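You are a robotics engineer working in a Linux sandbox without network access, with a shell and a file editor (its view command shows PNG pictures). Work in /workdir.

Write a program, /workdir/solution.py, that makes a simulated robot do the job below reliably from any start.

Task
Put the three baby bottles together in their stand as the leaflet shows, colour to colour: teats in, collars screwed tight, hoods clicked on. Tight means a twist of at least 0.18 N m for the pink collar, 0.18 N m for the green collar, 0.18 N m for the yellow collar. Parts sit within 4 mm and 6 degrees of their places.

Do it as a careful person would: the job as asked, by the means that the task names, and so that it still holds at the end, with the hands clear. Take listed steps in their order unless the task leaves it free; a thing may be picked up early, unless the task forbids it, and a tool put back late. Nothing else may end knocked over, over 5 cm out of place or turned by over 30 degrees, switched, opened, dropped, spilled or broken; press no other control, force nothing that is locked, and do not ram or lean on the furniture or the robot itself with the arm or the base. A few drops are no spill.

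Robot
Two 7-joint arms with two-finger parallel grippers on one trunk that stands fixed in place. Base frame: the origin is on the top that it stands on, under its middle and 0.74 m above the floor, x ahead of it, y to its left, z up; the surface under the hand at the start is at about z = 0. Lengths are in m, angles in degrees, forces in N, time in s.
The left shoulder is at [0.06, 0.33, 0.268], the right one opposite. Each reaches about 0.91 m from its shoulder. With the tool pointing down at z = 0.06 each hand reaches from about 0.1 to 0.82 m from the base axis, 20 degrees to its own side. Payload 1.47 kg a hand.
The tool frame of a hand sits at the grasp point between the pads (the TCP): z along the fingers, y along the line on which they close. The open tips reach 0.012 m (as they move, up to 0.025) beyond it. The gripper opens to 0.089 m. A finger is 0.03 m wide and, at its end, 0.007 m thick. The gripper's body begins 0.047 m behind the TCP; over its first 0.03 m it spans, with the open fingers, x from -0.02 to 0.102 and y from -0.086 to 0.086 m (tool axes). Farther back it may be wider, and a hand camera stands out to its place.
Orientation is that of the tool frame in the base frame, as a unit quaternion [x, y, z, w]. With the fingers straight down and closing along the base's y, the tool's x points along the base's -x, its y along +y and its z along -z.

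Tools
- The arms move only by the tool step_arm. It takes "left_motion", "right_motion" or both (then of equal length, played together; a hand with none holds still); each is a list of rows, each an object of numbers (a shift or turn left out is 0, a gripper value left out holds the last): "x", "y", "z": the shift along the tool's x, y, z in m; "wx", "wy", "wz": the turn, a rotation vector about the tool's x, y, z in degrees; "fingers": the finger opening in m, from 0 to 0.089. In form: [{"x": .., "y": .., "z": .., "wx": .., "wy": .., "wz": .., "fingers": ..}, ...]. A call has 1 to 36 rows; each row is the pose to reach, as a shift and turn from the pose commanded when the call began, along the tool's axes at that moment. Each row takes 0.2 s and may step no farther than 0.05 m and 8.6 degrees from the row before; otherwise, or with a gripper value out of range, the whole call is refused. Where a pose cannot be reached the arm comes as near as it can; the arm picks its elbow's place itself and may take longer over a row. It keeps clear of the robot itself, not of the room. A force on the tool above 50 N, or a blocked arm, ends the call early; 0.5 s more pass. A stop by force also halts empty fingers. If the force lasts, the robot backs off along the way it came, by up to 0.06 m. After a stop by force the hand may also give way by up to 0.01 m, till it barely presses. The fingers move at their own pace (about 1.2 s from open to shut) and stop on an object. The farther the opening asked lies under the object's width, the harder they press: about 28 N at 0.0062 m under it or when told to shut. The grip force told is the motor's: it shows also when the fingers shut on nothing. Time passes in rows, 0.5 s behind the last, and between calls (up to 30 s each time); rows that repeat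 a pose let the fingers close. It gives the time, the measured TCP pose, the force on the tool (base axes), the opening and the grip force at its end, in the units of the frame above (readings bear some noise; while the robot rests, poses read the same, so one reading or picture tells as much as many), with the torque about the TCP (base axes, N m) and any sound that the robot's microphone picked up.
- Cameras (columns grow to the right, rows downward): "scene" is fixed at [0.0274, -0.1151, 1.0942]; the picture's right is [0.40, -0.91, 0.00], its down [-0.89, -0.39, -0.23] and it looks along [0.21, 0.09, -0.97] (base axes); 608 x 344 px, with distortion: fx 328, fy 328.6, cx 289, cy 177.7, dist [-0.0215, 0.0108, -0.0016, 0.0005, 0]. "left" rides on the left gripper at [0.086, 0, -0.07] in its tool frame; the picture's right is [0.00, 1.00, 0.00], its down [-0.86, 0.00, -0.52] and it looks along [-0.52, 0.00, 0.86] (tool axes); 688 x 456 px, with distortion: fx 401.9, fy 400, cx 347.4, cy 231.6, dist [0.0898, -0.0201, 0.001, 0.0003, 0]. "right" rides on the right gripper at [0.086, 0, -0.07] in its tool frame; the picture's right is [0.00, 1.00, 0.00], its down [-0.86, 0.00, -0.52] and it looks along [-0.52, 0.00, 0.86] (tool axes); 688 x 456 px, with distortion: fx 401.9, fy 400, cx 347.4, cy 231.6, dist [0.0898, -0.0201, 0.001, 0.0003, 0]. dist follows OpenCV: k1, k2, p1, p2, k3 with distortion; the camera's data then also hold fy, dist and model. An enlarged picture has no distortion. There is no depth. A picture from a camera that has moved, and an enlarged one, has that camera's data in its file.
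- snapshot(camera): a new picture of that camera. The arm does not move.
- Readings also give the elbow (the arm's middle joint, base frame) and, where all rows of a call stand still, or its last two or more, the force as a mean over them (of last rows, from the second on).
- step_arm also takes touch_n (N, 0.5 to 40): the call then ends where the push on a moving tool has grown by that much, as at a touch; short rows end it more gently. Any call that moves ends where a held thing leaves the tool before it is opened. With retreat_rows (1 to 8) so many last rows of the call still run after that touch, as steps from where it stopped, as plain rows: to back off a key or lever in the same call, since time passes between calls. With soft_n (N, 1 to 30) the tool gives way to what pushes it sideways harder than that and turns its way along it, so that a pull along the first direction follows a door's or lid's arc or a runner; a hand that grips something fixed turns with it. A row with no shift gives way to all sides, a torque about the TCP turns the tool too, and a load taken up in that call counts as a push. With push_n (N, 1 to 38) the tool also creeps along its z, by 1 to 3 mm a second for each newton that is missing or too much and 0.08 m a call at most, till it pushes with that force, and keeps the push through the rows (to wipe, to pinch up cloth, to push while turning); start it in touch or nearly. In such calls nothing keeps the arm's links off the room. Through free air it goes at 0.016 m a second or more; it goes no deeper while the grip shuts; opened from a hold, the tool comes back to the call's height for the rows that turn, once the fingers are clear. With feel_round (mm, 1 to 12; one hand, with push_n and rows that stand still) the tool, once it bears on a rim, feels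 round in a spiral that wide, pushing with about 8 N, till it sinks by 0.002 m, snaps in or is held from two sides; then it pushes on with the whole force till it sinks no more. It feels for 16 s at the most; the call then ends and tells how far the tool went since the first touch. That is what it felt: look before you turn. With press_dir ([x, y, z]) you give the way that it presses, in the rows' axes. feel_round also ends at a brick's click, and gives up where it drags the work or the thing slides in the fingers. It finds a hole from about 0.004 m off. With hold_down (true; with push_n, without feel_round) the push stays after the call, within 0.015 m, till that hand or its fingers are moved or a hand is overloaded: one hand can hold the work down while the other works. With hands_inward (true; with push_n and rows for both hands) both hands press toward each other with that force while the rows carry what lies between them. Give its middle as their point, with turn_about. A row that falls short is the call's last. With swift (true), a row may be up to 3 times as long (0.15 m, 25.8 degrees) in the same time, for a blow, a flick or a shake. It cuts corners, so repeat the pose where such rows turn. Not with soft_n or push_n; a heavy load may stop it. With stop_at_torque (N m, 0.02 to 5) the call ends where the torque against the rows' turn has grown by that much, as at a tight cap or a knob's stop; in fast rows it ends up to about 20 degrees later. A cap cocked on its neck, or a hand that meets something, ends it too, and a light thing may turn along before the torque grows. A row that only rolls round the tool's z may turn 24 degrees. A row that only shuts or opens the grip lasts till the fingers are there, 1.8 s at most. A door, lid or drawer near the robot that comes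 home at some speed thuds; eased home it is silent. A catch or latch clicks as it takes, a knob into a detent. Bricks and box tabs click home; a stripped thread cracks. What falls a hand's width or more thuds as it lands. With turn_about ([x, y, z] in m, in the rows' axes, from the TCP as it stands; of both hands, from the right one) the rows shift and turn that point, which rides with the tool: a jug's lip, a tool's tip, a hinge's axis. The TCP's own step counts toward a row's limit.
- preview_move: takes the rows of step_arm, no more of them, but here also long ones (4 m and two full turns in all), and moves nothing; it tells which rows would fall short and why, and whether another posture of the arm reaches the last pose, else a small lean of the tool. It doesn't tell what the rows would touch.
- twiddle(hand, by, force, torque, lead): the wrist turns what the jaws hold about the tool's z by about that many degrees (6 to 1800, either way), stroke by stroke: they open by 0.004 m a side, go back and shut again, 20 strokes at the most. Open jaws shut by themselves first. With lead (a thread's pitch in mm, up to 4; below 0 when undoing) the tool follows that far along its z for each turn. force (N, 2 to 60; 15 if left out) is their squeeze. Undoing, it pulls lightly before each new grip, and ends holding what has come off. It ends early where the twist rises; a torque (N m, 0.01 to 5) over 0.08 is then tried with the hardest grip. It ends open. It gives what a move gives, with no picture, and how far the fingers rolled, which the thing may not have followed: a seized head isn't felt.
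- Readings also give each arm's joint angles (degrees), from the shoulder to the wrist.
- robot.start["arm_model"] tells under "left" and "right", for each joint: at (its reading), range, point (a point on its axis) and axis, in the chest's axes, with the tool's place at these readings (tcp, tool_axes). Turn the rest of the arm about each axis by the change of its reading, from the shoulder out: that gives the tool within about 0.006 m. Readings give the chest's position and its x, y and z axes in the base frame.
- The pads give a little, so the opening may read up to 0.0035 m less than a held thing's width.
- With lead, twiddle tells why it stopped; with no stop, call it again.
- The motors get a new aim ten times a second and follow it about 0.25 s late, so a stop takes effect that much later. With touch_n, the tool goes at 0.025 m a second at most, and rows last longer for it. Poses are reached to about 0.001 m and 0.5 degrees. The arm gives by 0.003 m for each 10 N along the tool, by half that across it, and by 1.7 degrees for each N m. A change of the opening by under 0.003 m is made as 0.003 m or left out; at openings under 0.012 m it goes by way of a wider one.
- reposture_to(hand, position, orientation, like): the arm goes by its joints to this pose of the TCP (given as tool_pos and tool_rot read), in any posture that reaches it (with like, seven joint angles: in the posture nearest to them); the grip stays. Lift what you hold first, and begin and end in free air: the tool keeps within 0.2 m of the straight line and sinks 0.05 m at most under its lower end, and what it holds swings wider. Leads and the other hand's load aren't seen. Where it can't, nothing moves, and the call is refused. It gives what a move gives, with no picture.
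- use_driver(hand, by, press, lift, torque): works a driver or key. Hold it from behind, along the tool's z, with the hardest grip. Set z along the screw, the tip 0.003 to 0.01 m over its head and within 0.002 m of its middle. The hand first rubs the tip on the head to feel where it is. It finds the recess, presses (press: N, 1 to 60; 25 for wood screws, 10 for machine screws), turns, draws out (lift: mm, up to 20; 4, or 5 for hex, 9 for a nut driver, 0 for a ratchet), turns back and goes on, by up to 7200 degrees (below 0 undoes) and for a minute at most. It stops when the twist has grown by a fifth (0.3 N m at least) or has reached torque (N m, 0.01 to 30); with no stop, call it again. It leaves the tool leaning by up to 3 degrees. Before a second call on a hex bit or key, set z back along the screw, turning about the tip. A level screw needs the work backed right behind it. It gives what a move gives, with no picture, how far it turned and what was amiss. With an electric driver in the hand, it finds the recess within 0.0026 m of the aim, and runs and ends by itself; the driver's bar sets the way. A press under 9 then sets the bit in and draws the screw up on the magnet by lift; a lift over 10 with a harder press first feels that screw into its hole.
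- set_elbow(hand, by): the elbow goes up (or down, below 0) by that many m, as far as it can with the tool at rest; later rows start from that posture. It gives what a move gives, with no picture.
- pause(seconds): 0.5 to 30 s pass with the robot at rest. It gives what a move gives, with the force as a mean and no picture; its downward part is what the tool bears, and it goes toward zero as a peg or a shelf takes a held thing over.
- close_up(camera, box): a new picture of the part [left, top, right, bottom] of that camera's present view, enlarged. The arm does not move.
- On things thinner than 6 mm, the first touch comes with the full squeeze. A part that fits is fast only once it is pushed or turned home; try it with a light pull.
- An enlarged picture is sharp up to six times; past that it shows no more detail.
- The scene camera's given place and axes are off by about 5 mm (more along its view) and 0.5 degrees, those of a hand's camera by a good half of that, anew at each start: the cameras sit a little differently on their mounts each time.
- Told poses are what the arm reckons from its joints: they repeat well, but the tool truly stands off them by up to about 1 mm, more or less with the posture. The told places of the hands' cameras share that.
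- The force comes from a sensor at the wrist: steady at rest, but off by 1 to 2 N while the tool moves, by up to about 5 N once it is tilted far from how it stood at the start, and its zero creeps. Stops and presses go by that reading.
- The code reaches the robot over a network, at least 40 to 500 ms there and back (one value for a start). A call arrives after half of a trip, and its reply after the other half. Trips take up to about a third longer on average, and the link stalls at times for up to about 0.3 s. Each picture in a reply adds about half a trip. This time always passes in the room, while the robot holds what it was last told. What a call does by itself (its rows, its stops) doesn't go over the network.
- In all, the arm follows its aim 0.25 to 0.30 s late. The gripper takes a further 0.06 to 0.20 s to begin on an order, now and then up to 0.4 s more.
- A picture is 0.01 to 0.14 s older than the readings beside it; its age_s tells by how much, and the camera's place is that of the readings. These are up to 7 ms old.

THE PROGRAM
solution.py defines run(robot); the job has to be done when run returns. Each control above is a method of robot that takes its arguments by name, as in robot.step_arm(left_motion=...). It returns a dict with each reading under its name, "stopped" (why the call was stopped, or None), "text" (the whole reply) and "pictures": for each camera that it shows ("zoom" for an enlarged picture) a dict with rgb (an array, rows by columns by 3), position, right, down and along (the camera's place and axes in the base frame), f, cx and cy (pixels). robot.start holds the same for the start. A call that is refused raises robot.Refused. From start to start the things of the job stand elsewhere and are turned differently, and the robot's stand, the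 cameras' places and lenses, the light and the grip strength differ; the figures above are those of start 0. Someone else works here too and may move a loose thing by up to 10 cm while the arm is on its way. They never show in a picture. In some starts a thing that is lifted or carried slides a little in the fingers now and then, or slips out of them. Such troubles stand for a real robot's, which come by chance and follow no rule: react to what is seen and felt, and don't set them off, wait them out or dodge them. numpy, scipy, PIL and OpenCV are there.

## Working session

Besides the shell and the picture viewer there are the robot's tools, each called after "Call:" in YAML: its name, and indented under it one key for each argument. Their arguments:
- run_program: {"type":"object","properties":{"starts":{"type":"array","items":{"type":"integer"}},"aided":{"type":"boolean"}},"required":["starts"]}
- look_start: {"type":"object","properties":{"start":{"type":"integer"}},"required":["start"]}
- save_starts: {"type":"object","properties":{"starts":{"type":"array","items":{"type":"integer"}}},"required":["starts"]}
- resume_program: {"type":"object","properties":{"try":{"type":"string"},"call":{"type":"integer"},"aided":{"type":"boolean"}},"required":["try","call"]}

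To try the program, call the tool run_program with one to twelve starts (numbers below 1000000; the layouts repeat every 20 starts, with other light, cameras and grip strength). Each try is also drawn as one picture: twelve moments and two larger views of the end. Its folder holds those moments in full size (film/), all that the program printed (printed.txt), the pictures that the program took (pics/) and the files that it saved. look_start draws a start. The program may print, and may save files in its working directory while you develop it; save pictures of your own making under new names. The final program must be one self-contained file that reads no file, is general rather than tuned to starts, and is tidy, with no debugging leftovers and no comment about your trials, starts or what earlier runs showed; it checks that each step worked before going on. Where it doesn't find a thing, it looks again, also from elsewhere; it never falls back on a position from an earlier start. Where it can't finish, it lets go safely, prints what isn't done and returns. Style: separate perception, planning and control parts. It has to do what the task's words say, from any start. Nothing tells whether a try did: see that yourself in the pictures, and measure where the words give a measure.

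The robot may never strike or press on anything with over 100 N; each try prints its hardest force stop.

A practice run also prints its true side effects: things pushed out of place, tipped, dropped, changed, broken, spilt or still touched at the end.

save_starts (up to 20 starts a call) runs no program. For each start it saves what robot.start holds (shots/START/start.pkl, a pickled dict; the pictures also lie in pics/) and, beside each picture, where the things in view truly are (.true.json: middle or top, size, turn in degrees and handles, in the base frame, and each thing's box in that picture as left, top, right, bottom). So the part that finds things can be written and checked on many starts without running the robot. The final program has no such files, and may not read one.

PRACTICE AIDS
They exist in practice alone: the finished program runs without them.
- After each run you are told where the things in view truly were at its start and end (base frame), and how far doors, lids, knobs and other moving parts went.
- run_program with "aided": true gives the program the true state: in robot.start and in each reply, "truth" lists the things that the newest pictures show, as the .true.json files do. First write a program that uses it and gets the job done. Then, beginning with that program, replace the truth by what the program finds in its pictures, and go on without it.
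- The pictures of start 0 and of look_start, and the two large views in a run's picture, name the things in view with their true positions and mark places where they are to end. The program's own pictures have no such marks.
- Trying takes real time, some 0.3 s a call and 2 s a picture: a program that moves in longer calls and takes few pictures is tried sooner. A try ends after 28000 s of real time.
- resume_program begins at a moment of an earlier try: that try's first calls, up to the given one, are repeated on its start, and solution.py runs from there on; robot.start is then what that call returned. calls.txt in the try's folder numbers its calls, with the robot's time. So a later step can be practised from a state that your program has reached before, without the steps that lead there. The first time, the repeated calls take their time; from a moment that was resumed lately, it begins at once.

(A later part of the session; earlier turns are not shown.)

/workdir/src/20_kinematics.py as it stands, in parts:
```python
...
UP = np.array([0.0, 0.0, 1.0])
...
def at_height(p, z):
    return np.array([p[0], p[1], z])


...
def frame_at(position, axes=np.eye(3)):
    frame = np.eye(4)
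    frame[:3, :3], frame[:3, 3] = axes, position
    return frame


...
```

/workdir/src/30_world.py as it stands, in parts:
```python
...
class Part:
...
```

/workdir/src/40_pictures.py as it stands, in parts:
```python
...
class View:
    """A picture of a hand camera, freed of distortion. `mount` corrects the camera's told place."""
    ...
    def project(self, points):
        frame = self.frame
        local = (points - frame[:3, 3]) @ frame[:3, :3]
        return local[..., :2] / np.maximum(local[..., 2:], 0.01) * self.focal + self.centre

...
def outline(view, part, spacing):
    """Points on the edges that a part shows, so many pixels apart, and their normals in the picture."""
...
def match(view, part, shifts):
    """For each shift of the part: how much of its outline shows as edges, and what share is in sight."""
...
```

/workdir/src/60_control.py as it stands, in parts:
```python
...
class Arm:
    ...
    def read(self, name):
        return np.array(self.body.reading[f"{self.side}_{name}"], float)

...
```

```bash
cd /workdir; sed -n '78,166p;222,256p' runs/047_start67/trace.txt | cut -c1-210; echo; sed -n 168,175p runs/047_start63/trace.txt | cut -c1-210
```

```text
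52 insert/lower_to/shift/move l [0.41, 0.2414, 0.1115] y170 F [-0.2, 0.2, 0.6] T 0.0 o 0.05 25.1  stopped in row 7 (left hand): the force on the tool changed by as much as was asked; the commanded pose now li  
53 insert/lower_to/shift/move l [0.4102, 0.2414, 0.1115] y170 F [-0.39, 0.33, 2.36] T -0.01 o 0.05 25.0    
54 fit/insert/shift/move l [0.4101, 0.2414, 0.1146] y170 F [-0.3, -0.1, -0.3] T 0.0 o 0.05 25.1    
55 fit/insert/shift/move l [0.4107, 0.2427, 0.1141] y170 F [-1.2, -0.7, -0.1] T 0.01 o 0.05 25.1    
56 fit/insert/lower_to/rest l [0.4108, 0.2427, 0.1142] y170 F [-1.08, -0.62, -0.42] T 0.01 o 0.05 25.2    
57 insert/lower_to/shift/move l [0.4111, 0.2426, 0.1116] y170 F [-0.2, 0.1, 0.6] T 0.01 o 0.05 24.8  stopped in row 3 (left hand): the force on the tool changed by as much as was asked; the commanded pose now l
58 insert/lower_to/shift/move l [0.4112, 0.2426, 0.1116] y170 F [-0.81, 0.24, 2.55] T 0.02 o 0.05 25.2    
59 fit/insert/shift/move l [0.4114, 0.2425, 0.1143] y170 F [-0.2, 0.0, -0.4] T 0.0 o 0.05 24.3    
60 fit/insert/shift/move l [0.4108, 0.2438, 0.1152] y170 F [-0.4, -0.7, -0.4] T 0.01 o 0.05 24.9    
61 fit/insert/lower_to/rest l [0.4108, 0.2439, 0.1153] y170 F [0.0, -1.66, -0.19] T 0.0 o 0.05 24.6    
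62 insert/lower_to/shift/move l [0.4111, 0.2436, 0.1117] y170 F [0.0, -0.6, 0.6] T 0.0 o 0.05 25.2  stopped in row 3 (left hand): the force on the tool changed by as much as was asked; the commanded pose now li
63 insert/lower_to/shift/move l [0.4113, 0.2435, 0.1117] y170 F [-0.77, -0.08, 2.49] T -0.01 o 0.05 25.1    
64 fit/insert/shift/move l [0.411, 0.2435, 0.1144] y170 F [-0.5, -0.3, -0.5] T 0.0 o 0.05 25.2    
65 fit/insert/shift/move l [0.4108, 0.2445, 0.1146] y170 F [-0.3, -2.0, 0.1] T -0.02 o 0.05 25.1    
66 fit/insert/lower_to/rest l [0.4108, 0.2446, 0.1146] y170 F [-0.25, -2.03, 0.16] T 0.0 o 0.05 24.9    
67 insert/lower_to/shift/move l [0.4108, 0.245, 0.1116] y170 F [-0.2, -1.0, 0.8] T 0.01 o 0.05 24.9  stopped in row 3 (left hand): the force on the tool changed by as much as was asked; the commanded pose now l
68 insert/lower_to/shift/move l [0.411, 0.2448, 0.1116] y170 F [-0.97, -0.3, 2.57] T 0.01 o 0.05 25.2    
69 fit/insert/shift/move l [0.4107, 0.2449, 0.1142] y170 F [-0.2, -0.2, -0.5] T 0.01 o 0.05 24.8    
70 fit/insert/shift/move l [0.4106, 0.2454, 0.1143] y170 F [-0.4, -1.8, -0.3] T 0.0 o 0.05 24.8    
71 fit/insert/lower_to/rest l [0.4104, 0.2454, 0.1144] y170 F [-0.26, -1.86, -0.04] T 0.01 o 0.05 25.0    
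72 insert/lower_to/shift/move l [0.4102, 0.246, 0.1116] y170 F [-0.3, -1.1, 0.9] T 0.01 o 0.05 25.1  stopped in row 3 (left hand): the force on the tool changed by as much as was asked; the commanded pose now l
73 insert/lower_to/shift/move l [0.4103, 0.2458, 0.1116] y170 F [-1.07, -0.47, 2.84] T 0.01 o 0.05 25.1    
74 fit/insert/shift/move l [0.4104, 0.2459, 0.1145] y170 F [-0.4, -0.2, -0.5] T 0.02 o 0.05 25.6    
75 fit/insert/shift/move l [0.4095, 0.2467, 0.1148] y170 F [0.5, -1.6, 0.1] T 0.0 o 0.05 24.6    
76 fit/shift/move l [0.4095, 0.2471, 0.1788] y170 F [-0.3, 0.0, -0.3] T 0.0 o 0.05 24.7    
77 fit/view/picture snapshot
   EYE locate_held pink bottle None slid [0.  0.3 0. ] ax [ 0. -0. -1.] score 0.62  err [-1.3 -0.5] z 0.0981/0.075 tilt 0
   EYE locate_top pink cup 0.0040354897069120954  score 0.90 
78 fit/settle_at/move l [0.4085, 0.246, 0.1258] y170 F [-0.2, -0.1, -0.2] T 0.01 o 0.05 25.0    
79 fit/settle_at/shift/move l [0.4087, 0.246, 0.1261] y170 F [-0.1, 0.0, -0.2] T 0.0 o 0.05 25.4    
80 fit/settle_at/shift/move l [0.4096, 0.2452, 0.1266] y170 F [-0.5, 0.0, -0.3] T 0.01 o 0.05 24.5    
81 fit/insert/lower_to/rest l [0.4096, 0.2452, 0.1266] y170 F [-0.46, 0.12, -0.28] T 0.0 o 0.05 25.3    
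82 insert/lower_to/shift/move l [0.4094, 0.2453, 0.1115] y170 F [-0.6, 0.0, 0.6] T 0.01 o 0.05 25.0  stopped in row 7 (left hand): the force on the tool changed by as much as was asked; the commanded pose now l
83 insert/lower_to/shift/move l [0.4095, 0.2454, 0.1115] y170 F [-1.5, 0.2, 2.58] T 0.01 o 0.05 25.0    
84 fit/insert/shift/move l [0.4096, 0.2456, 0.1146] y170 F [-0.5, 0.0, -0.4] T 0.01 o 0.05 25.1    
85 fit/insert/shift/move l [0.4087, 0.245, 0.1144] y170 F [-0.3, 0.0, -0.4] T 0.0 o 0.05 24.7    
86 fit/insert/lower_to/rest l [0.4088, 0.2451, 0.1144] y170 F [-0.35, -0.08, -0.43] T 0.0 o 0.05 24.7    
87 insert/lower_to/shift/move l [0.4085, 0.2447, 0.1117] y170 F [-0.4, 0.0, 0.4] T 0.0 o 0.05 24.6  stopped in row 3 (left hand): the force on the tool changed by as much as was asked; the commanded pose now li
88 insert/lower_to/shift/move l [0.4087, 0.2447, 0.1117] y170 F [-0.81, 0.12, 2.34] T 0.0 o 0.05 25.4    
89 fit/insert/shift/move l [0.4084, 0.2452, 0.1147] y170 F [-0.2, -0.2, -0.3] T 0.0 o 0.05 24.8    
90 fit/insert/shift/move l [0.4076, 0.2458, 0.1151] y170 F [1.0, -0.5, -0.2] T 0.0 o 0.05 25.0    
91 fit/insert/lower_to/rest l [0.4073, 0.2458, 0.1148] y170 F [0.97, -0.31, -0.18] T 0.0 o 0.05 25.2    
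92 insert/lower_to/shift/move l [0.4075, 0.246, 0.1116] y170 F [-0.2, 0.0, 0.8] T 0.01 o 0.05 25.7  stopped in row 3 (left hand): the force on the tool changed by as much as was asked; the commanded pose now li
93 insert/lower_to/shift/move l [0.4077, 0.246, 0.1116] y170 F [-0.77, 0.15, 2.42] T 0.01 o 0.05 25.4    
94 fit/insert/shift/move l [0.4075, 0.246, 0.1145] y170 F [-0.2, -0.1, -0.3] T 0.0 o 0.05 25.1    
95 fit/insert/shift/move l [0.4068, 0.2455, 0.1143] y170 F [0.3, 0.0, -0.3] T -0.01 o 0.05 24.4    
96 fit/insert/lower_to/rest l [0.4068, 0.2456, 0.1143] y170 F [0.46, -0.02, -0.22] T 0.0 o 0.05 24.4    
97 insert/lower_to/shift/move l [0.406, 0.2454, 0.1116] y170 F [-0.4, 0.2, 0.9] T 0.0 o 0.05 24.9  stopped in row 3 (left hand): the force on the tool changed by as much as was asked; the commanded pose now li 
98 insert/lower_to/shift/move l [0.4063, 0.2463, 0.1115] y170 F [-0.03, -0.6, 2.37] T 0.01 o 0.05 25.3    
99 fit/insert/shift/move l [0.4057, 0.2467, 0.1142] y170 F [-0.5, 0.1, -0.3] T 0.0 o 0.05 24.4    
100 fit/insert/shift/move l [0.4061, 0.2475, 0.1139] y170 F [-0.4, 0.0, -0.3] T 0.0 o 0.05 25.0    
101 fit/insert/lower_to/rest l [0.406, 0.2474, 0.1139] y170 F [-0.32, -0.01, -0.31] T -0.01 o 0.05 24.9    
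102 insert/lower_to/shift/move l [0.4059, 0.2473, 0.1117] y170 F [-0.5, -0.1, 0.5] T 0.0 o 0.05 24.8  stopped in row 3 (left hand): the force on the tool changed by as much as was asked; the commanded pose now 
103 insert/lower_to/shift/move l [0.4057, 0.2471, 0.1116] y170 F [-0.18, 0.37, 2.33] T 0.0 o 0.05 24.6    
104 fit/insert/shift/move l [0.4055, 0.2471, 0.1141] y170 F [-0.4, 0.0, -0.2] T 0.0 o 0.05 25.4    
105 fit/insert/shift/move l [0.4059, 0.248, 0.1143] y170 F [0.2, -0.7, -0.4] T 0.01 o 0.05 24.7    
106 fit/shift/move l [0.4053, 0.2482, 0.1788] y170 F [-0.2, 0.1, -0.4] T 0.01 o 0.05 25.2    
107 fit/view/picture snapshot
   EYE locate_held pink bottle None slid [ 0.  -0.1  0. ] ax [ 0. -0. -1.] score 0.62  err [-1.7 -0.4] z 0.0983/0.075 tilt 0
   EYE locate_top pink cup 0.0035940586135832075  score 0.92 
108 fit/settle_at/move l [0.4058, 0.2459, 0.1264] y170 F [-0.7, 0.1, -0.3] T 0.01 o 0.05 25.2    
109 fit/insert/lower_to/rest l [0.4057, 0.246, 0.1263] y170 F [-0.59, 0.11, -0.2] T 0.01 o 0.05 24.7    
110 insert/lower_to/shift/move l [0.4061, 0.2461, 0.1115] y170 F [-0.4, 0.1, 0.5] T 0.01 o 0.05 25.1  stopped in row 7 (left hand): the force on the tool changed by as much as was asked; the commanded pose now 
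111 insert/lower_to/shift/move l [0.4061, 0.2461, 0.1115] y170 F [-1.21, 0.18, 2.42] T 0.01 o 0.05 25.2    
112 fit/insert/shift/move l [0.4058, 0.2459, 0.1145] y170 F [-0.3, -0.1, -0.4] T 0.0 o 0.05 25.5    
113 fit/insert/shift/move l [0.406, 0.2472, 0.1145] y170 F [-0.3, -0.1, -0.3] T 0.0 o 0.05 24.6    
114 fit/insert/lower_to/rest l [0.406, 0.2471, 0.1145] y170 F [-0.27, -0.07, -0.36] T 0.01 o 0.05 25.3    
115 insert/lower_to/shift/move l [0.4056, 0.2468, 0.1116] y170 F [-0.3, 0.1, 0.3] T 0.01 o 0.05 25.5  stopped in row 3 (left hand): the force on the tool changed by as much as was asked; the commanded pose now 
116 insert/lower_to/shift/move l [0.4058, 0.2468, 0.1116] y170 F [-0.77, 0.23, 2.33] T 0.01 o 0.05 25.2    
117 fit/insert/shift/move l [0.4053, 0.2469, 0.1143] y170 F [-0.3, -0.1, -0.5] T 0.02 o 0.05 25.1    
118 fit/insert/shift/move l [0.4048, 0.2476, 0.1143] y170 F [0.7, -0.7, -0.2] T 0.02 o 0.05 25.4    
119 fit/insert/lower_to/rest l [0.4046, 0.2476, 0.1143] y170 F [0.98, -0.74, -0.07] T 0.01 o 0.05 25.4    
120 insert/lower_to/shift/move l [0.4046, 0.2475, 0.1115] y170 F [0.0, -0.2, 0.7] T 0.01 o 0.05 25.3  stopped in row 3 (left hand): the force on the tool changed by as much as was asked; the commanded pose now 
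121 insert/lower_to/shift/move l [0.4049, 0.2474, 0.1115] y170 F [-0.97, -0.05, 2.77] T 0.0 o 0.05 25.2    
122 fit/insert/shift/move l [0.4045, 0.2477, 0.1145] y170 F [-0.3, -0.1, -0.2] T 0.0 o 0.05 25.1    
123 fit/insert/shift/move l [0.4037, 0.248, 0.1149] y170 F [1.0, -1.1, 0.0] T 0.0 o 0.05 25.1    
124 fit/insert/lower_to/rest l [0.4034, 0.2481, 0.1146] y170 F [0.43, -0.74, -0.18] T 0.01 o 0.05 25.0    
125 insert/lower_to/shift/move l [0.4034, 0.2481, 0.1114] y170 F [0.0, -0.2, 0.5] T 0.0 o 0.05 24.7  stopped in row 3 (left hand): the force on the tool changed by as much as was asked; the commanded pose now l
126 insert/lower_to/shift/move l [0.4036, 0.248, 0.1114] y170 F [-0.89, -0.01, 2.31] T 0.0 o 0.05 25.1    
127 fit/insert/shift/move l [0.4036, 0.2482, 0.1141] y170 F [-0.2, 0.0, -0.4] T 0.0 o 0.05 24.8    
128 fit/insert/shift/move l [0.4026, 0.2485, 0.1144] y170 F [0.9, -1.2, 0.1] T 0.0 o 0.05 25.3    
129 fit/insert/lower_to/rest l [0.4022, 0.2487, 0.114] y170 F [0.82, -1.09, 0.05] T 0.01 o 0.05 24.9    
130 insert/lower_to/shift/move l [0.4021, 0.2489, 0.1115] y170 F [-0.4, -0.2, 0.6] T 0.01 o 0.05 25.2  stopped in row 3 (left hand): the force on the tool changed by as much as was asked; the commanded pose now
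131 insert/lower_to/shift/move l [0.4024, 0.2489, 0.1115] y170 F [-0.92, 0.11, 2.48] T 0.01 o 0.05 25.1    
132 fit/insert/shift/move l [0.4021, 0.2488, 0.1143] y170 F [-0.2, -0.1, -0.3] T 0.01 o 0.05 24.5    
133 fit/insert/shift/move l [0.4016, 0.2493, 0.1148] y170 F [0.9, -1.2, 0.0] T 0.01 o 0.05 25.0    
134 fit/shift/move l [0.4004, 0.2496, 0.1779] y170 F [-0.2, 0.0, -0.5] T 0.01 o 0.05 24.4    
   MISHAP ('the pink bottle does not go into its place',)
135 clear_hands/shift/move r [0.3211, -0.4809, 0.3782] y150 F [0.13, -0.03, 0.22] T 0.0 o 0.0888 0.0    
   TRAVEL [  6. -43. -24. 124. -16.  96.  21.] goal [-30. -33.   0. 122.   0.  91.   0.] got [ 10. -38. -25. 121. -16.  94.  19.] elbow off 0.113
177 fit/pick/fingers l [0.3204, 0.4797, 0.3804] y-150 F [-0.37, 0.01, -0.12] T 0.0 o 0.0656 0.1    
178 go_above/_tr/travel/sweep l [0.2466, 0.3756, 0.172] y-160 F [-0.5, -0.3, 0.2] T 0.0 o 0.0656 0.0    
179 go_above/_tr/travel/swivel/reposture l [0.2464, 0.3756, 0.1717] y-160 F [-0.6, -0.3, 0.4] T 0.0 o 0.0656 0.0  dq 1   
180 go_above/_tr/travel/swivel/reposture l [0.2463, 0.3757, 0.172] y-160 F [-0.4, -0.4, 0.4] T -0.01 o 0.0656 0.1  dq 1   
   TRAVEL [ 12. -39. -26. 121. -16.  94.  20.] goal [-15. -45.  -0. 162.   1.  76.   5.] got [-14. -46.  -1. 162.   0.  76.   5.] elbow off 0.003
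181 fit/pick/come_down_to/aim/view/picture snapshot
   EYE locate pink bottle True moved 0.9 score 0.84  err [-0.2 -0.6] z -0.0000/0.000 tilt 0
182 pick/come_down_to/settle_at/move l [0.2484, 0.3745, 0.1433] y-160 F [-0.5, -0.3, 0.2] T 0.0 o 0.0656 0.0    
183 come_down_to/settle_at/shift/move l [0.2493, 0.3748, 0.143] y-160 F [-0.7, -0.3, 0.2] T 0.0 o 0.0656 0.1    
184 come_down_to/settle_at/shift/move l [0.2493, 0.3748, 0.143] y-160 F [-0.6, -0.4, 0.1] T 0.0 o 0.0656 0.1    
185 fit/pick/come_down_to/aim/view/picture snapshot
   EYE locate pink bottle True moved 0.5 score 0.70  err [ 0.1 -0.2] z -0.0000/0.000 tilt 0
186 fit/pick/come_down_to/move l [0.249, 0.3757, 0.0824] y-160 F [-0.4, -0.3, 0.2] T 0.01 o 0.0656 0.0    
187 fit/pick/come_down_to/aim/view/picture snapshot
   EYE locate pink bottle True moved 1.5 score 0.91  err [-1.3 -0.9] z -0.0000/0.000 tilt 0
188 fit/pick/fingers l [0.249, 0.3757, 0.0828] y-160 F [-0.4, -0.29, 0.7] T 0.01 o 0.0497 25.8    
189 fit/pick/view/picture snapshot
190 fit/pick/shift/move l [0.2487, 0.3757, 0.1726] y-160 F [-0.5, -0.3, 0.0] T 0.0 o 0.0497 25.7    
191 go_above/_tr/travel/sweep l [0.4033, 0.2489, 0.1801] y120 F [-0.3, -0.2, -0.5] T -0.01 o 0.0497 25.5    
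   TRAVEL [-14. -45.  -1. 161.   0.  76.   5.] goal [ 19. -12.  -1. 137.  -9.  65. -37.] got [ 10. -12.   7. 137.  -7.  64. -39.] elbow off 0.009
192 fit/view/picture snapshot
   EYE locate_held pink bottle None slid [0.  0.7 0. ] ax [-0.208  0.    -0.978] score 0.93  err [-1.9  0.1] z 0.0972/0.098 tilt 0
   EYE locate_top pink cup 0.005402564922907666  score 0.91 
193 fit/settle_at/move l [0.3974, 0.251, 0.1289] y120 F [-0.3, -0.1, -0.6] T -0.03 o 0.0497 25.7    
194 fit/settle_at/shift/move l [0.3975, 0.2509, 0.1292] y120 F [-0.2, -0.1, -0.7] T -0.03 o 0.0497 25.4    
195 fit/settle_at/shift/move l [0.3978, 0.2499, 0.129] y120 F [-0.2, -0.2, -0.6] T -0.03 o 0.0497 25.3    
196 fit/insert/lower_to/rest l [0.3978, 0.2499, 0.129] y120 F [-0.21, -0.22, -0.6] T -0.03 o 0.0497 25.6    
197 insert/lower_to/shift/move l [0.3985, 0.2503, 0.0907] y120 F [-0.3, 0.1, 0.1] T -0.01 o 0.0497 25.6  stopped in row 15 (left hand): the force on the tool changed by as much as was asked; the commanded pose 
198 insert/lower_to/shift/move l [0.3985, 0.2503, 0.0907] y120 F [-1.13, 0.56, 2.43] T -0.02 o 0.0497 25.6    
199 fit/let_go/fingers l [0.3974, 0.2502, 0.0898] y120 F [-0.35, -0.03, 0.23] T -0.02 o 0.0656 0.1    
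200 fit/let_go/shift/move l [0.3978, 0.2505, 0.1799] y120 F [0.0, -0.2, 0.0] T -0.01 o 0.0656 0.1    
201 fit/view/picture snapshot
   EYE locate_top pink bottle 0.0016823082238738025  score 0.72  err [-0.  -0.3] z 0.0080/0.008 tilt 0
202 fit/pick/fingers l [0.3977, 0.2505, 0.1798] y120 F [-0.14, -0.2, -0.2] T -0.01 o 0.0475 0.1    

120 fit/let_go/shift/move r [0.3667, 0.2224, 0.2279] y-120 F [0.2, -0.1, -0.2] T 0.0 o 0.0648 0.0    
121 fit/view/picture snapshot
   EYE locate_top pink collar 0.0003633662283683429  score 0.80  err [0.3 0.3] z 0.1130/0.113 tilt 0
122 fasten/screw/fingers r [0.3668, 0.2223, 0.2274] y-120 F [0.09, 0.22, -0.27] T 0.0 o 0.0677 0.0    
123 go_above/_tr/travel/sweep r [0.3695, 0.2121, 0.1904] y-70 F [-0.8, 0.5, -0.4] T -0.01 o 0.0677 0.1    
   TRAVEL [60. 33.  2. 72. -1. 75.  1.] goal [ 39.  52.  -4.  86. -87. -70.  45.] got [-22. 100.  87. 115. -58.  24. -45.] elbow off 0.305
   MISHAP ('the right wrist has come out flipped over',)
124 clear_hands/shift/move l [0.3198, 0.4796, 0.3806] y-150 F [-0.29, 0.16, -0.08] T 0.0 o 0.048 0.0    
```

```bash
cd /workdir; sed -n '60,78p' runs/047_start67/trace.txt | cut -c1-200; cat > t_hand.py <<'EOF'
import pickle,sys,glob
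for f in sorted(glob.glob('src/*.py')): exec(open(f).read())
np.set_printoptions(precision=3,suppress=True,linewidth=200)
run=sys.argv[1]; P=pickle.load(open(f'runs/{run}/pics.pkl','rb'))
files=sorted(glob.glob(f'runs/{run}/pics/*.png'),key=lambda f:int(f.split('/')[-1].split('_')[0]))
def load(n):
    p=next(p for p in P if p['n']==n); f=next(f for f in files if int(f.split('/')[-1].split('_')[0])==n)
    r=p['reading']; c=p['cam']; tool=frame_at(r[c+'_tool_pos'],Rotation.from_quat(r[c+'_tool_rot']).as_matrix())
    return View({**p['data'],'rgb':cv2.imread(f)[...,::-1]},tool,r[c+'_opening'],np.zeros(6)),p
if __name__=='__main__':
  ims=[]
  for n in map(int,sys.argv[3:]):
    v,p=load(n); t=next(t for t in p['truth'] if t['name']==sys.argv[2]); kind=t['name'].split()[-1]
    part=Part(kind,'',at_height(t['centre'],t['foot_top_z'][0])); print(n,part.foot,t['tilt'],v.tool[:3,3])
    s=np.arange(-.012,.03,.002); sc,seen=match(v,part,np.outer(s,UP)); print(np.c_[s*1000,sc,seen].T.round(2))
    im=v.rgb.copy(); im[v.clear==0]//=2
    for q in v.project(outline(v,part,5)[0]): cv2.circle(im,tuple(q.astype(int)),1,(0,0,255),-1)
    ims.append(im)
  cv2.imwrite('tmp/a.png',np.hstack(ims)[...,::-1])
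EOF
ls runs/047_start67/pics | sed -n 30,50p
```

```text
40 fit/pick/come_down_to/aim/view/picture snapshot
   EYE locate pink bottle True moved 1.4 score 0.80  err [ 0.2 -1. ] z -0.0000/0.000 tilt 0
41 pick/come_down_to/settle_at/move l [0.5668, 0.3847, 0.1434] y-170 F [0.1, -0.2, -0.1] T 0.0 o 0.0659 0.1    
42 fit/pick/come_down_to/aim/view/picture snapshot
   EYE locate pink bottle True moved 0.7 score 0.76  err [ 0.8 -0.6] z -0.0000/0.000 tilt 0
43 fit/pick/come_down_to/move l [0.5675, 0.3864, 0.0799] y-170 F [0.0, -0.1, -0.3] T 0.01 o 0.0659 0.1    
44 fit/pick/come_down_to/aim/view/picture snapshot
   EYE locate pink bottle True moved 0.9 score 0.96  err [-0.1 -0.9] z -0.0000/0.000 tilt 0
45 fit/pick/fingers l [0.5686, 0.3859, 0.0805] y-170 F [-0.31, -0.07, 1.28] T 0.0 o 0.0497 25.3    
46 fit/pick/view/picture snapshot
47 fit/pick/shift/move l [0.5679, 0.3857, 0.1698] y-170 F [0.1, -0.2, -0.5] T 0.01 o 0.0497 25.1    
48 go_above/_tr/travel/sweep l [0.4107, 0.2406, 0.1791] y170 F [0.0, -0.1, -0.3] T 0.0 o 0.0497 25.4    
   TRAVEL [ -7.  11.   1. 113.  -0.  56.   4.] goal [ 14. -17.  -0. 143.  -0.  54.   4.] got [  4. -17.  10. 143.   4.  55.   1.] elbow off 0.016
49 fit/view/picture snapshot
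   EYE locate_held pink bottle None slid [0.  0.7 0. ] ax [ 0. -0. -1.] score 0.91  err [-1.4 -0.8] z 0.0984/0.098 tilt 1
   EYE locate_top pink cup 0.0007878202868060852  score 0.92 
50 fit/settle_at/move l [0.4098, 0.2414, 0.126] y170 F [-0.1, 0.0, -0.4] T 0.01 o 0.05 25.0    
51 fit/insert/lower_to/rest l [0.4099, 0.2415, 0.1263] y170 F [-0.12, -0.01, -0.4] T 0.01 o 0.05 25.2    
52 insert/lower_to/shift/move l [0.41, 0.2414, 0.1115] y170 F [-0.2, 0.2, 0.6] T 0.0 o 0.05 25.1  stopped in row 7 (left hand): the force on the tool changed by as much as was asked; the commanded pos
042_left.png
044_left.json
044_left.png
047_left.json
047_left.png
051_left.json
051_left.png
053_left.json
053_left.png
055_left.json
055_left.png
058_left.json
058_left.png
062_left.json
062_left.png
094_left.json
094_left.png
128_left.json
128_left.png
188_left.json
188_left.png
```

```bash
cd /workdir; sed -i "s/p=next(p for p in P if p\['n'\]==n); f=next.*/k=next(k for k,p in enumerate(P) if p['n']==n); p=P[k]; f=files[k+len(files)-len(P)]/" t_hand.py; python3 t_hand.py 047_start67 "pink baby bottle" 49 77
```

```text
49 [0.41  0.241 0.098] 1 [0.411 0.241 0.179]
[[-12.   -10.    -8.    -6.    -4.    -2.     0.     2.     4.     6.     8.    10.    12.    14.    16.    18.    20.    22.    24.    26.    28.  ]
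 [  0.35   0.4    0.39   0.26   0.29   0.46   0.51   0.54   0.58   0.55   0.49   0.41   0.42   0.4    0.35   0.33   0.32   0.32   0.28   0.29   0.29]
 [  0.53   0.48   0.43   0.39   0.3    0.21   0.19   0.19   0.19   0.19   0.17   0.17   0.17   0.17   0.16   0.15   0.15   0.15   0.14   0.13   0.13]]
77 [0.409 0.247 0.075] 0 [0.409 0.247 0.179]
[[-12.   -10.    -8.    -6.    -4.    -2.     0.     2.     4.     6.     8.    10.    12.    14.    16.    18.    20.    22.    24.    26.    28.  ]
 [  0.3    0.31   0.33   0.31   0.39   0.43   0.37   0.3    0.28   0.27   0.31   0.29   0.34   0.34   0.39   0.35   0.37   0.42   0.38   0.36   0.36]
 [  0.91   0.91   0.91   0.89   0.88   0.88   0.88   0.81   0.69   0.62   0.57   0.54   0.5    0.47   0.41   0.36   0.25   0.21   0.19   0.18   0.18]]
```

View /workdir/tmp/a.png

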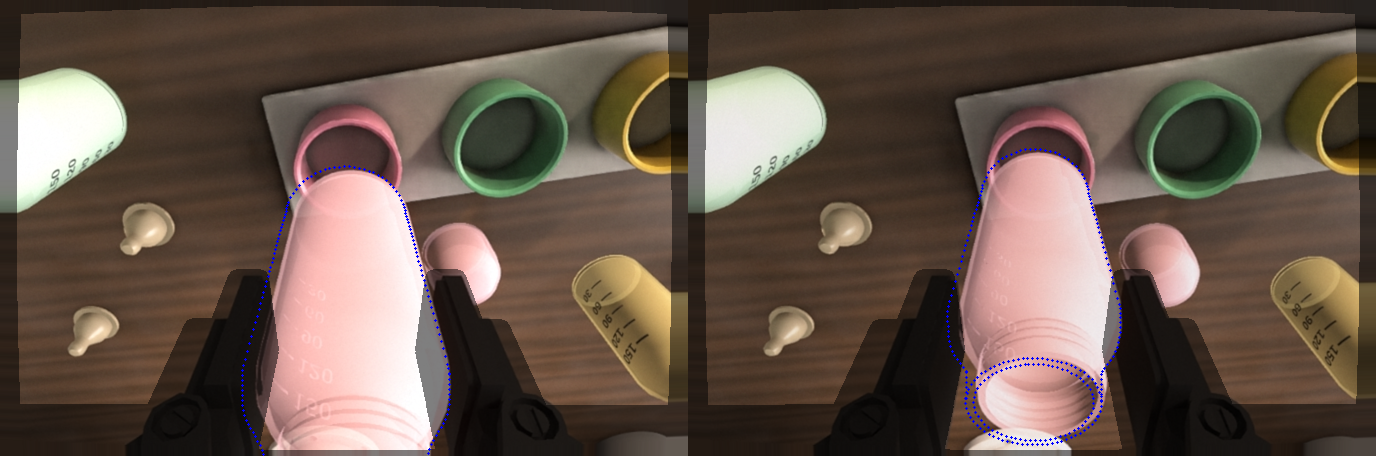

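```bash
cd /workdir && ls && ls runs | tail -20 && wc -l solution.py src/*.py && cat build.sh
```

```text
__pycache__
build.sh
dev_data.py
dev_tail.py
dev_truth_eyes.py
devlib.py
ed.py
exp_drop.py
exp_early.py
exp_hold.py
exp_one.py
exp_preview.py
exp_why.py
exp_world.py
mk.sh
pics
runs
shots
solution.py
src
start0
t2.py
t_a.py
t_b.py
t_c.py
t_close.py
t_col.py
t_d.py
t_early.py
t_hand.py
t_leaf.py
t_look.py
t_plan.py
t_plan2.py
t_plan3.py
t_right.py
t_route.py
t_screw.py
t_seat.py
t_shape.py
t_show.sh
t_sur.py
t_tmp.py
t_tr.py
tmp
tools_ortho.py
tools_view.py
043_start1000
043_start1002
043_start1004
043_start1006
043_start1010
043_start1011
043_start1012
043_start1013
043_start31415
043_start5519
043_start7316
043_start90417
044_start1000
044_start1010
044_start216
045_start1000
046_start1000
047_start61
047_start63
047_start67
  2042 solution.py
    21 src/00_head.py
   165 src/20_kinematics.py
   169 src/30_world.py
    90 src/35_solids.py
   192 src/40_pictures.py
   127 src/42_search.py
   163 src/45_eyes.py
   483 src/50_planning.py
   258 src/60_control.py
   374 src/70_task.py
  4084 total
#!/bin/bash
# build.sh truth|dev|final
cd /workdir
case $1 in

 dev) cat src/*.py dev_tail.py > solution.py;;
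 final) cat src/*.py > solution.py;;
esac
python3 -m py_compile solution.py
```

```bash
cd /workdir && cat src/45_eyes.py
```

```text
# ----------------------------------------------------------------------------
# Perception: what the hand cameras tell about the table
# ----------------------------------------------------------------------------

CELL = 0.0025
PLAUSIBLE = 0.45
LIKELY = 0.55
CONVINCING = 0.6
CERTAIN = 0.75
IN_HAND = np.array([0.001, 0.0004, 0.002, 0.003, 0.04, 0.003])


class Eyes:
    """Keeps the world up to date from the pictures of the hand cameras."""

    def __init__(self, world, bases):
        self.world, self.bases = world, bases
        self.mounts = {side: np.zeros(6) for side in SIDES}
        self.gripped = None    # how the held part showed when it was last looked at

    def view(self, arm):
        return View(arm.picture(), arm.pose, arm.opening, self.mounts[arm.side])

    def calibrate(self, views):
        """Finds how the cameras sit on the hands, from views of the same things with the hands turned."""
        for mount in self.mounts.values():
            own = [view for view in views if view.mount is mount]
            parts = [part for part in self.world.parts() if sum(view.shows(part) for view in own) >= 2]
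            fit(own, parts, mount=mount, reaches=(12.0, 10.0, 8.0, 6.0, 5.0, 4.0, 3.0, 3.0, 2.0))
        fit(views, self.world.parts(), reaches=(8.0, 5.0, 3.0, 2.0))

    def find_stand(self, views):
        grid = table_grid(*TABLE, CELL)
        scores = pooled_match(views, Part("cup", "", np.zeros(3)), grid, 2)
        offsets = np.array([[k * CUP_SPACING * heading(a) for k in (-1, 0, 1)] for a in range(180)])
        rows = np.concatenate([grid[cell] + offsets for cell in peaks(scores, 0.0, 12)])
        cells = np.clip(np.round((rows - grid[0, 0])[..., :2] / CELL), 0, np.array(scores.shape) - 1).astype(int)
        cups = [Part("cup", "", foot) for foot in rows[scores[cells[..., 0], cells[..., 1]].sum(1).argmax()]]
        fit(views, cups)
        if np.mean([agreement(views, cup, 0.002) for cup in cups]) > CONVINCING:
            name_colours(views, cups, COLOURS)
            self.world.cups = {cup.colour: cup for cup in cups}
            for cup in cups:
                for part in self.world.stacks[cup.colour]:
                    part.foot = at_height(cup.foot, part.foot[2])

    def sees_stand(self, views):
        return any(agreement(views, cup, 0.002) > CONVINCING for cup in self.world.cups.values())

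    def is_free(self, part, others):
        """Whether the part could stand there."""
        x, y, _ = part.moved(np.linalg.inv(self.world.leaflet)).middle
        return not (x > 0.0 and abs(y) < LEAFLET[0] / 2
                    or any(flat_distance(part.middle, base) < 0.07 for base in self.bases)
                    or any(overlap(part, other) for other in others))

    def sightings(self, views, templates, grid, slack, others):
        """Free places where something like one of the templates shows, as (score, part)."""
        scores = np.array([pooled_match(views, template, grid, slack) for template in templates])
        found = []
        for cell in peaks(scores.max(0), CONVINCING - 0.25, 24):
            part = templates[scores[(..., *cell)].argmax()].moved(frame_at(grid[cell]))
            if self.is_free(part, others):
                fit(views, [part], reaches=(7.0, 5.0, 4.0, 3.0, 3.0, 2.0))
                found.append((agreement(views, part, 0.002), part))
        return [(score, part) for score, part in found if score > PLAUSIBLE]

    def candidates(self, views, kind, dropped):
        """Sightings of that kind of part; one that may have been dropped can also lie, lean or sit on a stack."""
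        shape, others = SHAPES[kind], self.world.parts()
        found = self.sightings(views, [resting(kind)], table_grid(*TABLE, CELL), 2, others)
        if not dropped:
            return found
        for tilt, _ in shape.falls:
            count = 1 if tilt == 180 else round(math.pi * max(shape.height, 0.036) / 0.005)
            templates = [resting(kind, tilt, yaw) for yaw in np.arange(count) * 360.0 / count]
            found += self.sightings(views, templates, table_grid(*TABLE, 0.0035), 1, others)
        found += [(score - 0.04, part) for score, part in (leaning(views, part) for _, part in found)]
        # Sightings far out count less, as the table's edges look like the sides of a lying part.
        found = [(score - max(0.0, abs(part.middle[1]) - 0.6), part) for score, part in found]
        return found + self.on_stacks(views, kind)

    def on_stacks(self, views, kind):
        """Sightings on the stacks that await that kind; a teat counts less, as a bottle's mouth looks like one."""
        seen = [leaning(views, Part(kind, "", self.world.seat(kind, colour)))
                for colour in self.world.cups if len(self.world.stacks[colour]) == ORDER.index(kind)]
        return [(score - 0.19 * (kind == "teat"), part) for score, part in seen]

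    def find_parts(self, views, dropped):
        """Looks all over the table for the parts whose place is not known; each spot gets one part at most."""
        world = self.world
        wanted = [kind for kind in ORDER for _ in world.unseen(kind)]
        seen = [hit for kind in dict.fromkeys(wanted) for hit in self.candidates(views, kind, dropped)]
        spots = []
        for score, part in sorted(seen, key=lambda hit: -hit[0]):
            spot = next((spot for spot in spots if overlap(part, next(iter(spot.values()))[1])), None)
            if spot is not None:
                spot.setdefault(part.kind, (score, part))
            elif score > CONVINCING:
                spots.append({part.kind: (score, part)})
        scores = np.array([[spot.get(kind, (0.0,))[0] for spot in spots] for kind in wanted], ndmin=2)
        found = [spots[s][wanted[w]][1] for w, s in zip(*linear_sum_assignment(scores, maximize=True))
                 if scores[w, s] > CONVINCING]
        for kind in dict.fromkeys(wanted):
            name_colours(views, [part for part in found if part.kind == kind], world.unseen(kind))
        world.loose += found

    def review(self, views):
        """Forgets the parts that are no longer where they were."""
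        self.world.loose = [part for part in self.world.loose if agreement(views, part, 0.002) > CONVINCING]
        self.review_stacks(views)

    def review_stacks(self, views):
        """Forgets the parts that no longer sit on their stacks."""
        for stack in self.world.stacks.values():
            while stack and agreement(views, stack[-1], 0.003) < LIKELY:
                stack.pop()

    def locate(self, view, part):
        """Looks for a loose part, first where it was, then around; tells whether it was found."""
        found, score = follow(view, part, nearby(0.010))
        if score < CERTAIN:
            others = [other for other in self.world.parts() if other is not part]
            hits = self.sightings([view], [part], table_grid((-0.12, 0.12), (-0.12, 0.12), 0.0015), 1, others)
            hits = [hit for hit in hits if hit[0] > max(CERTAIN, score + 0.2) and has_its_colour([view], hit[1])]
            score, found = max(hits, key=lambda hit: hit[0], default=(score, found))
        if score > PLAUSIBLE:
            part.foot, part.axis = found.foot, found.axis
        return score > PLAUSIBLE

    @staticmethod
    def in_hand(view, held):
        """The held part as it shows, in the tool frame."""
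        slides = np.outer(np.arange(-0.003, max(0.010, held.shape.height / 3), 0.0005), -UP)
        found, _ = follow(view, held.moved(view.tool), slides, IN_HAND, view.tool[:3, :3])
        return found.moved(np.linalg.inv(view.tool))

    def note_grip(self, view, held):
        self.gripped = self.in_hand(view, held)

    def locate_held(self, view, held):
        """Moves the held part in the tool frame by as much as it has slid since it was gripped."""
        before, now = self.gripped, self.in_hand(view, self.gripped)
        pixels = [view.project(circles(part.moved(view.tool), part.shape.pieces[0])) for part in (before, now)]
        if np.abs(pixels[1] - pixels[0])[view.sees(pixels[0]), 1].mean() > 1.8:
            held.foot = held.foot + now.foot - before.foot
            held.axis = unit(held.axis + (now.axis - before.axis) * (1, 0, 1))
            self.gripped = now
        held.foot[1] = now.foot[1]
        view.hide(held.moved(view.tool))

    def locate_top(self, view, colour, spread=0.008):
        """Looks for the uppermost thing of that colour's place; tells how far off it was, or None."""
        stack = self.world.stacks[colour] or [self.world.cups[colour]]
        found, score = follow(view, stack[-1], nearby(spread))
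        if score < PLAUSIBLE:
            return None
        shift = found.foot - stack[-1].foot
        for part in stack:
            part.foot = part.foot + shift
        return float(np.linalg.norm(shift))
```

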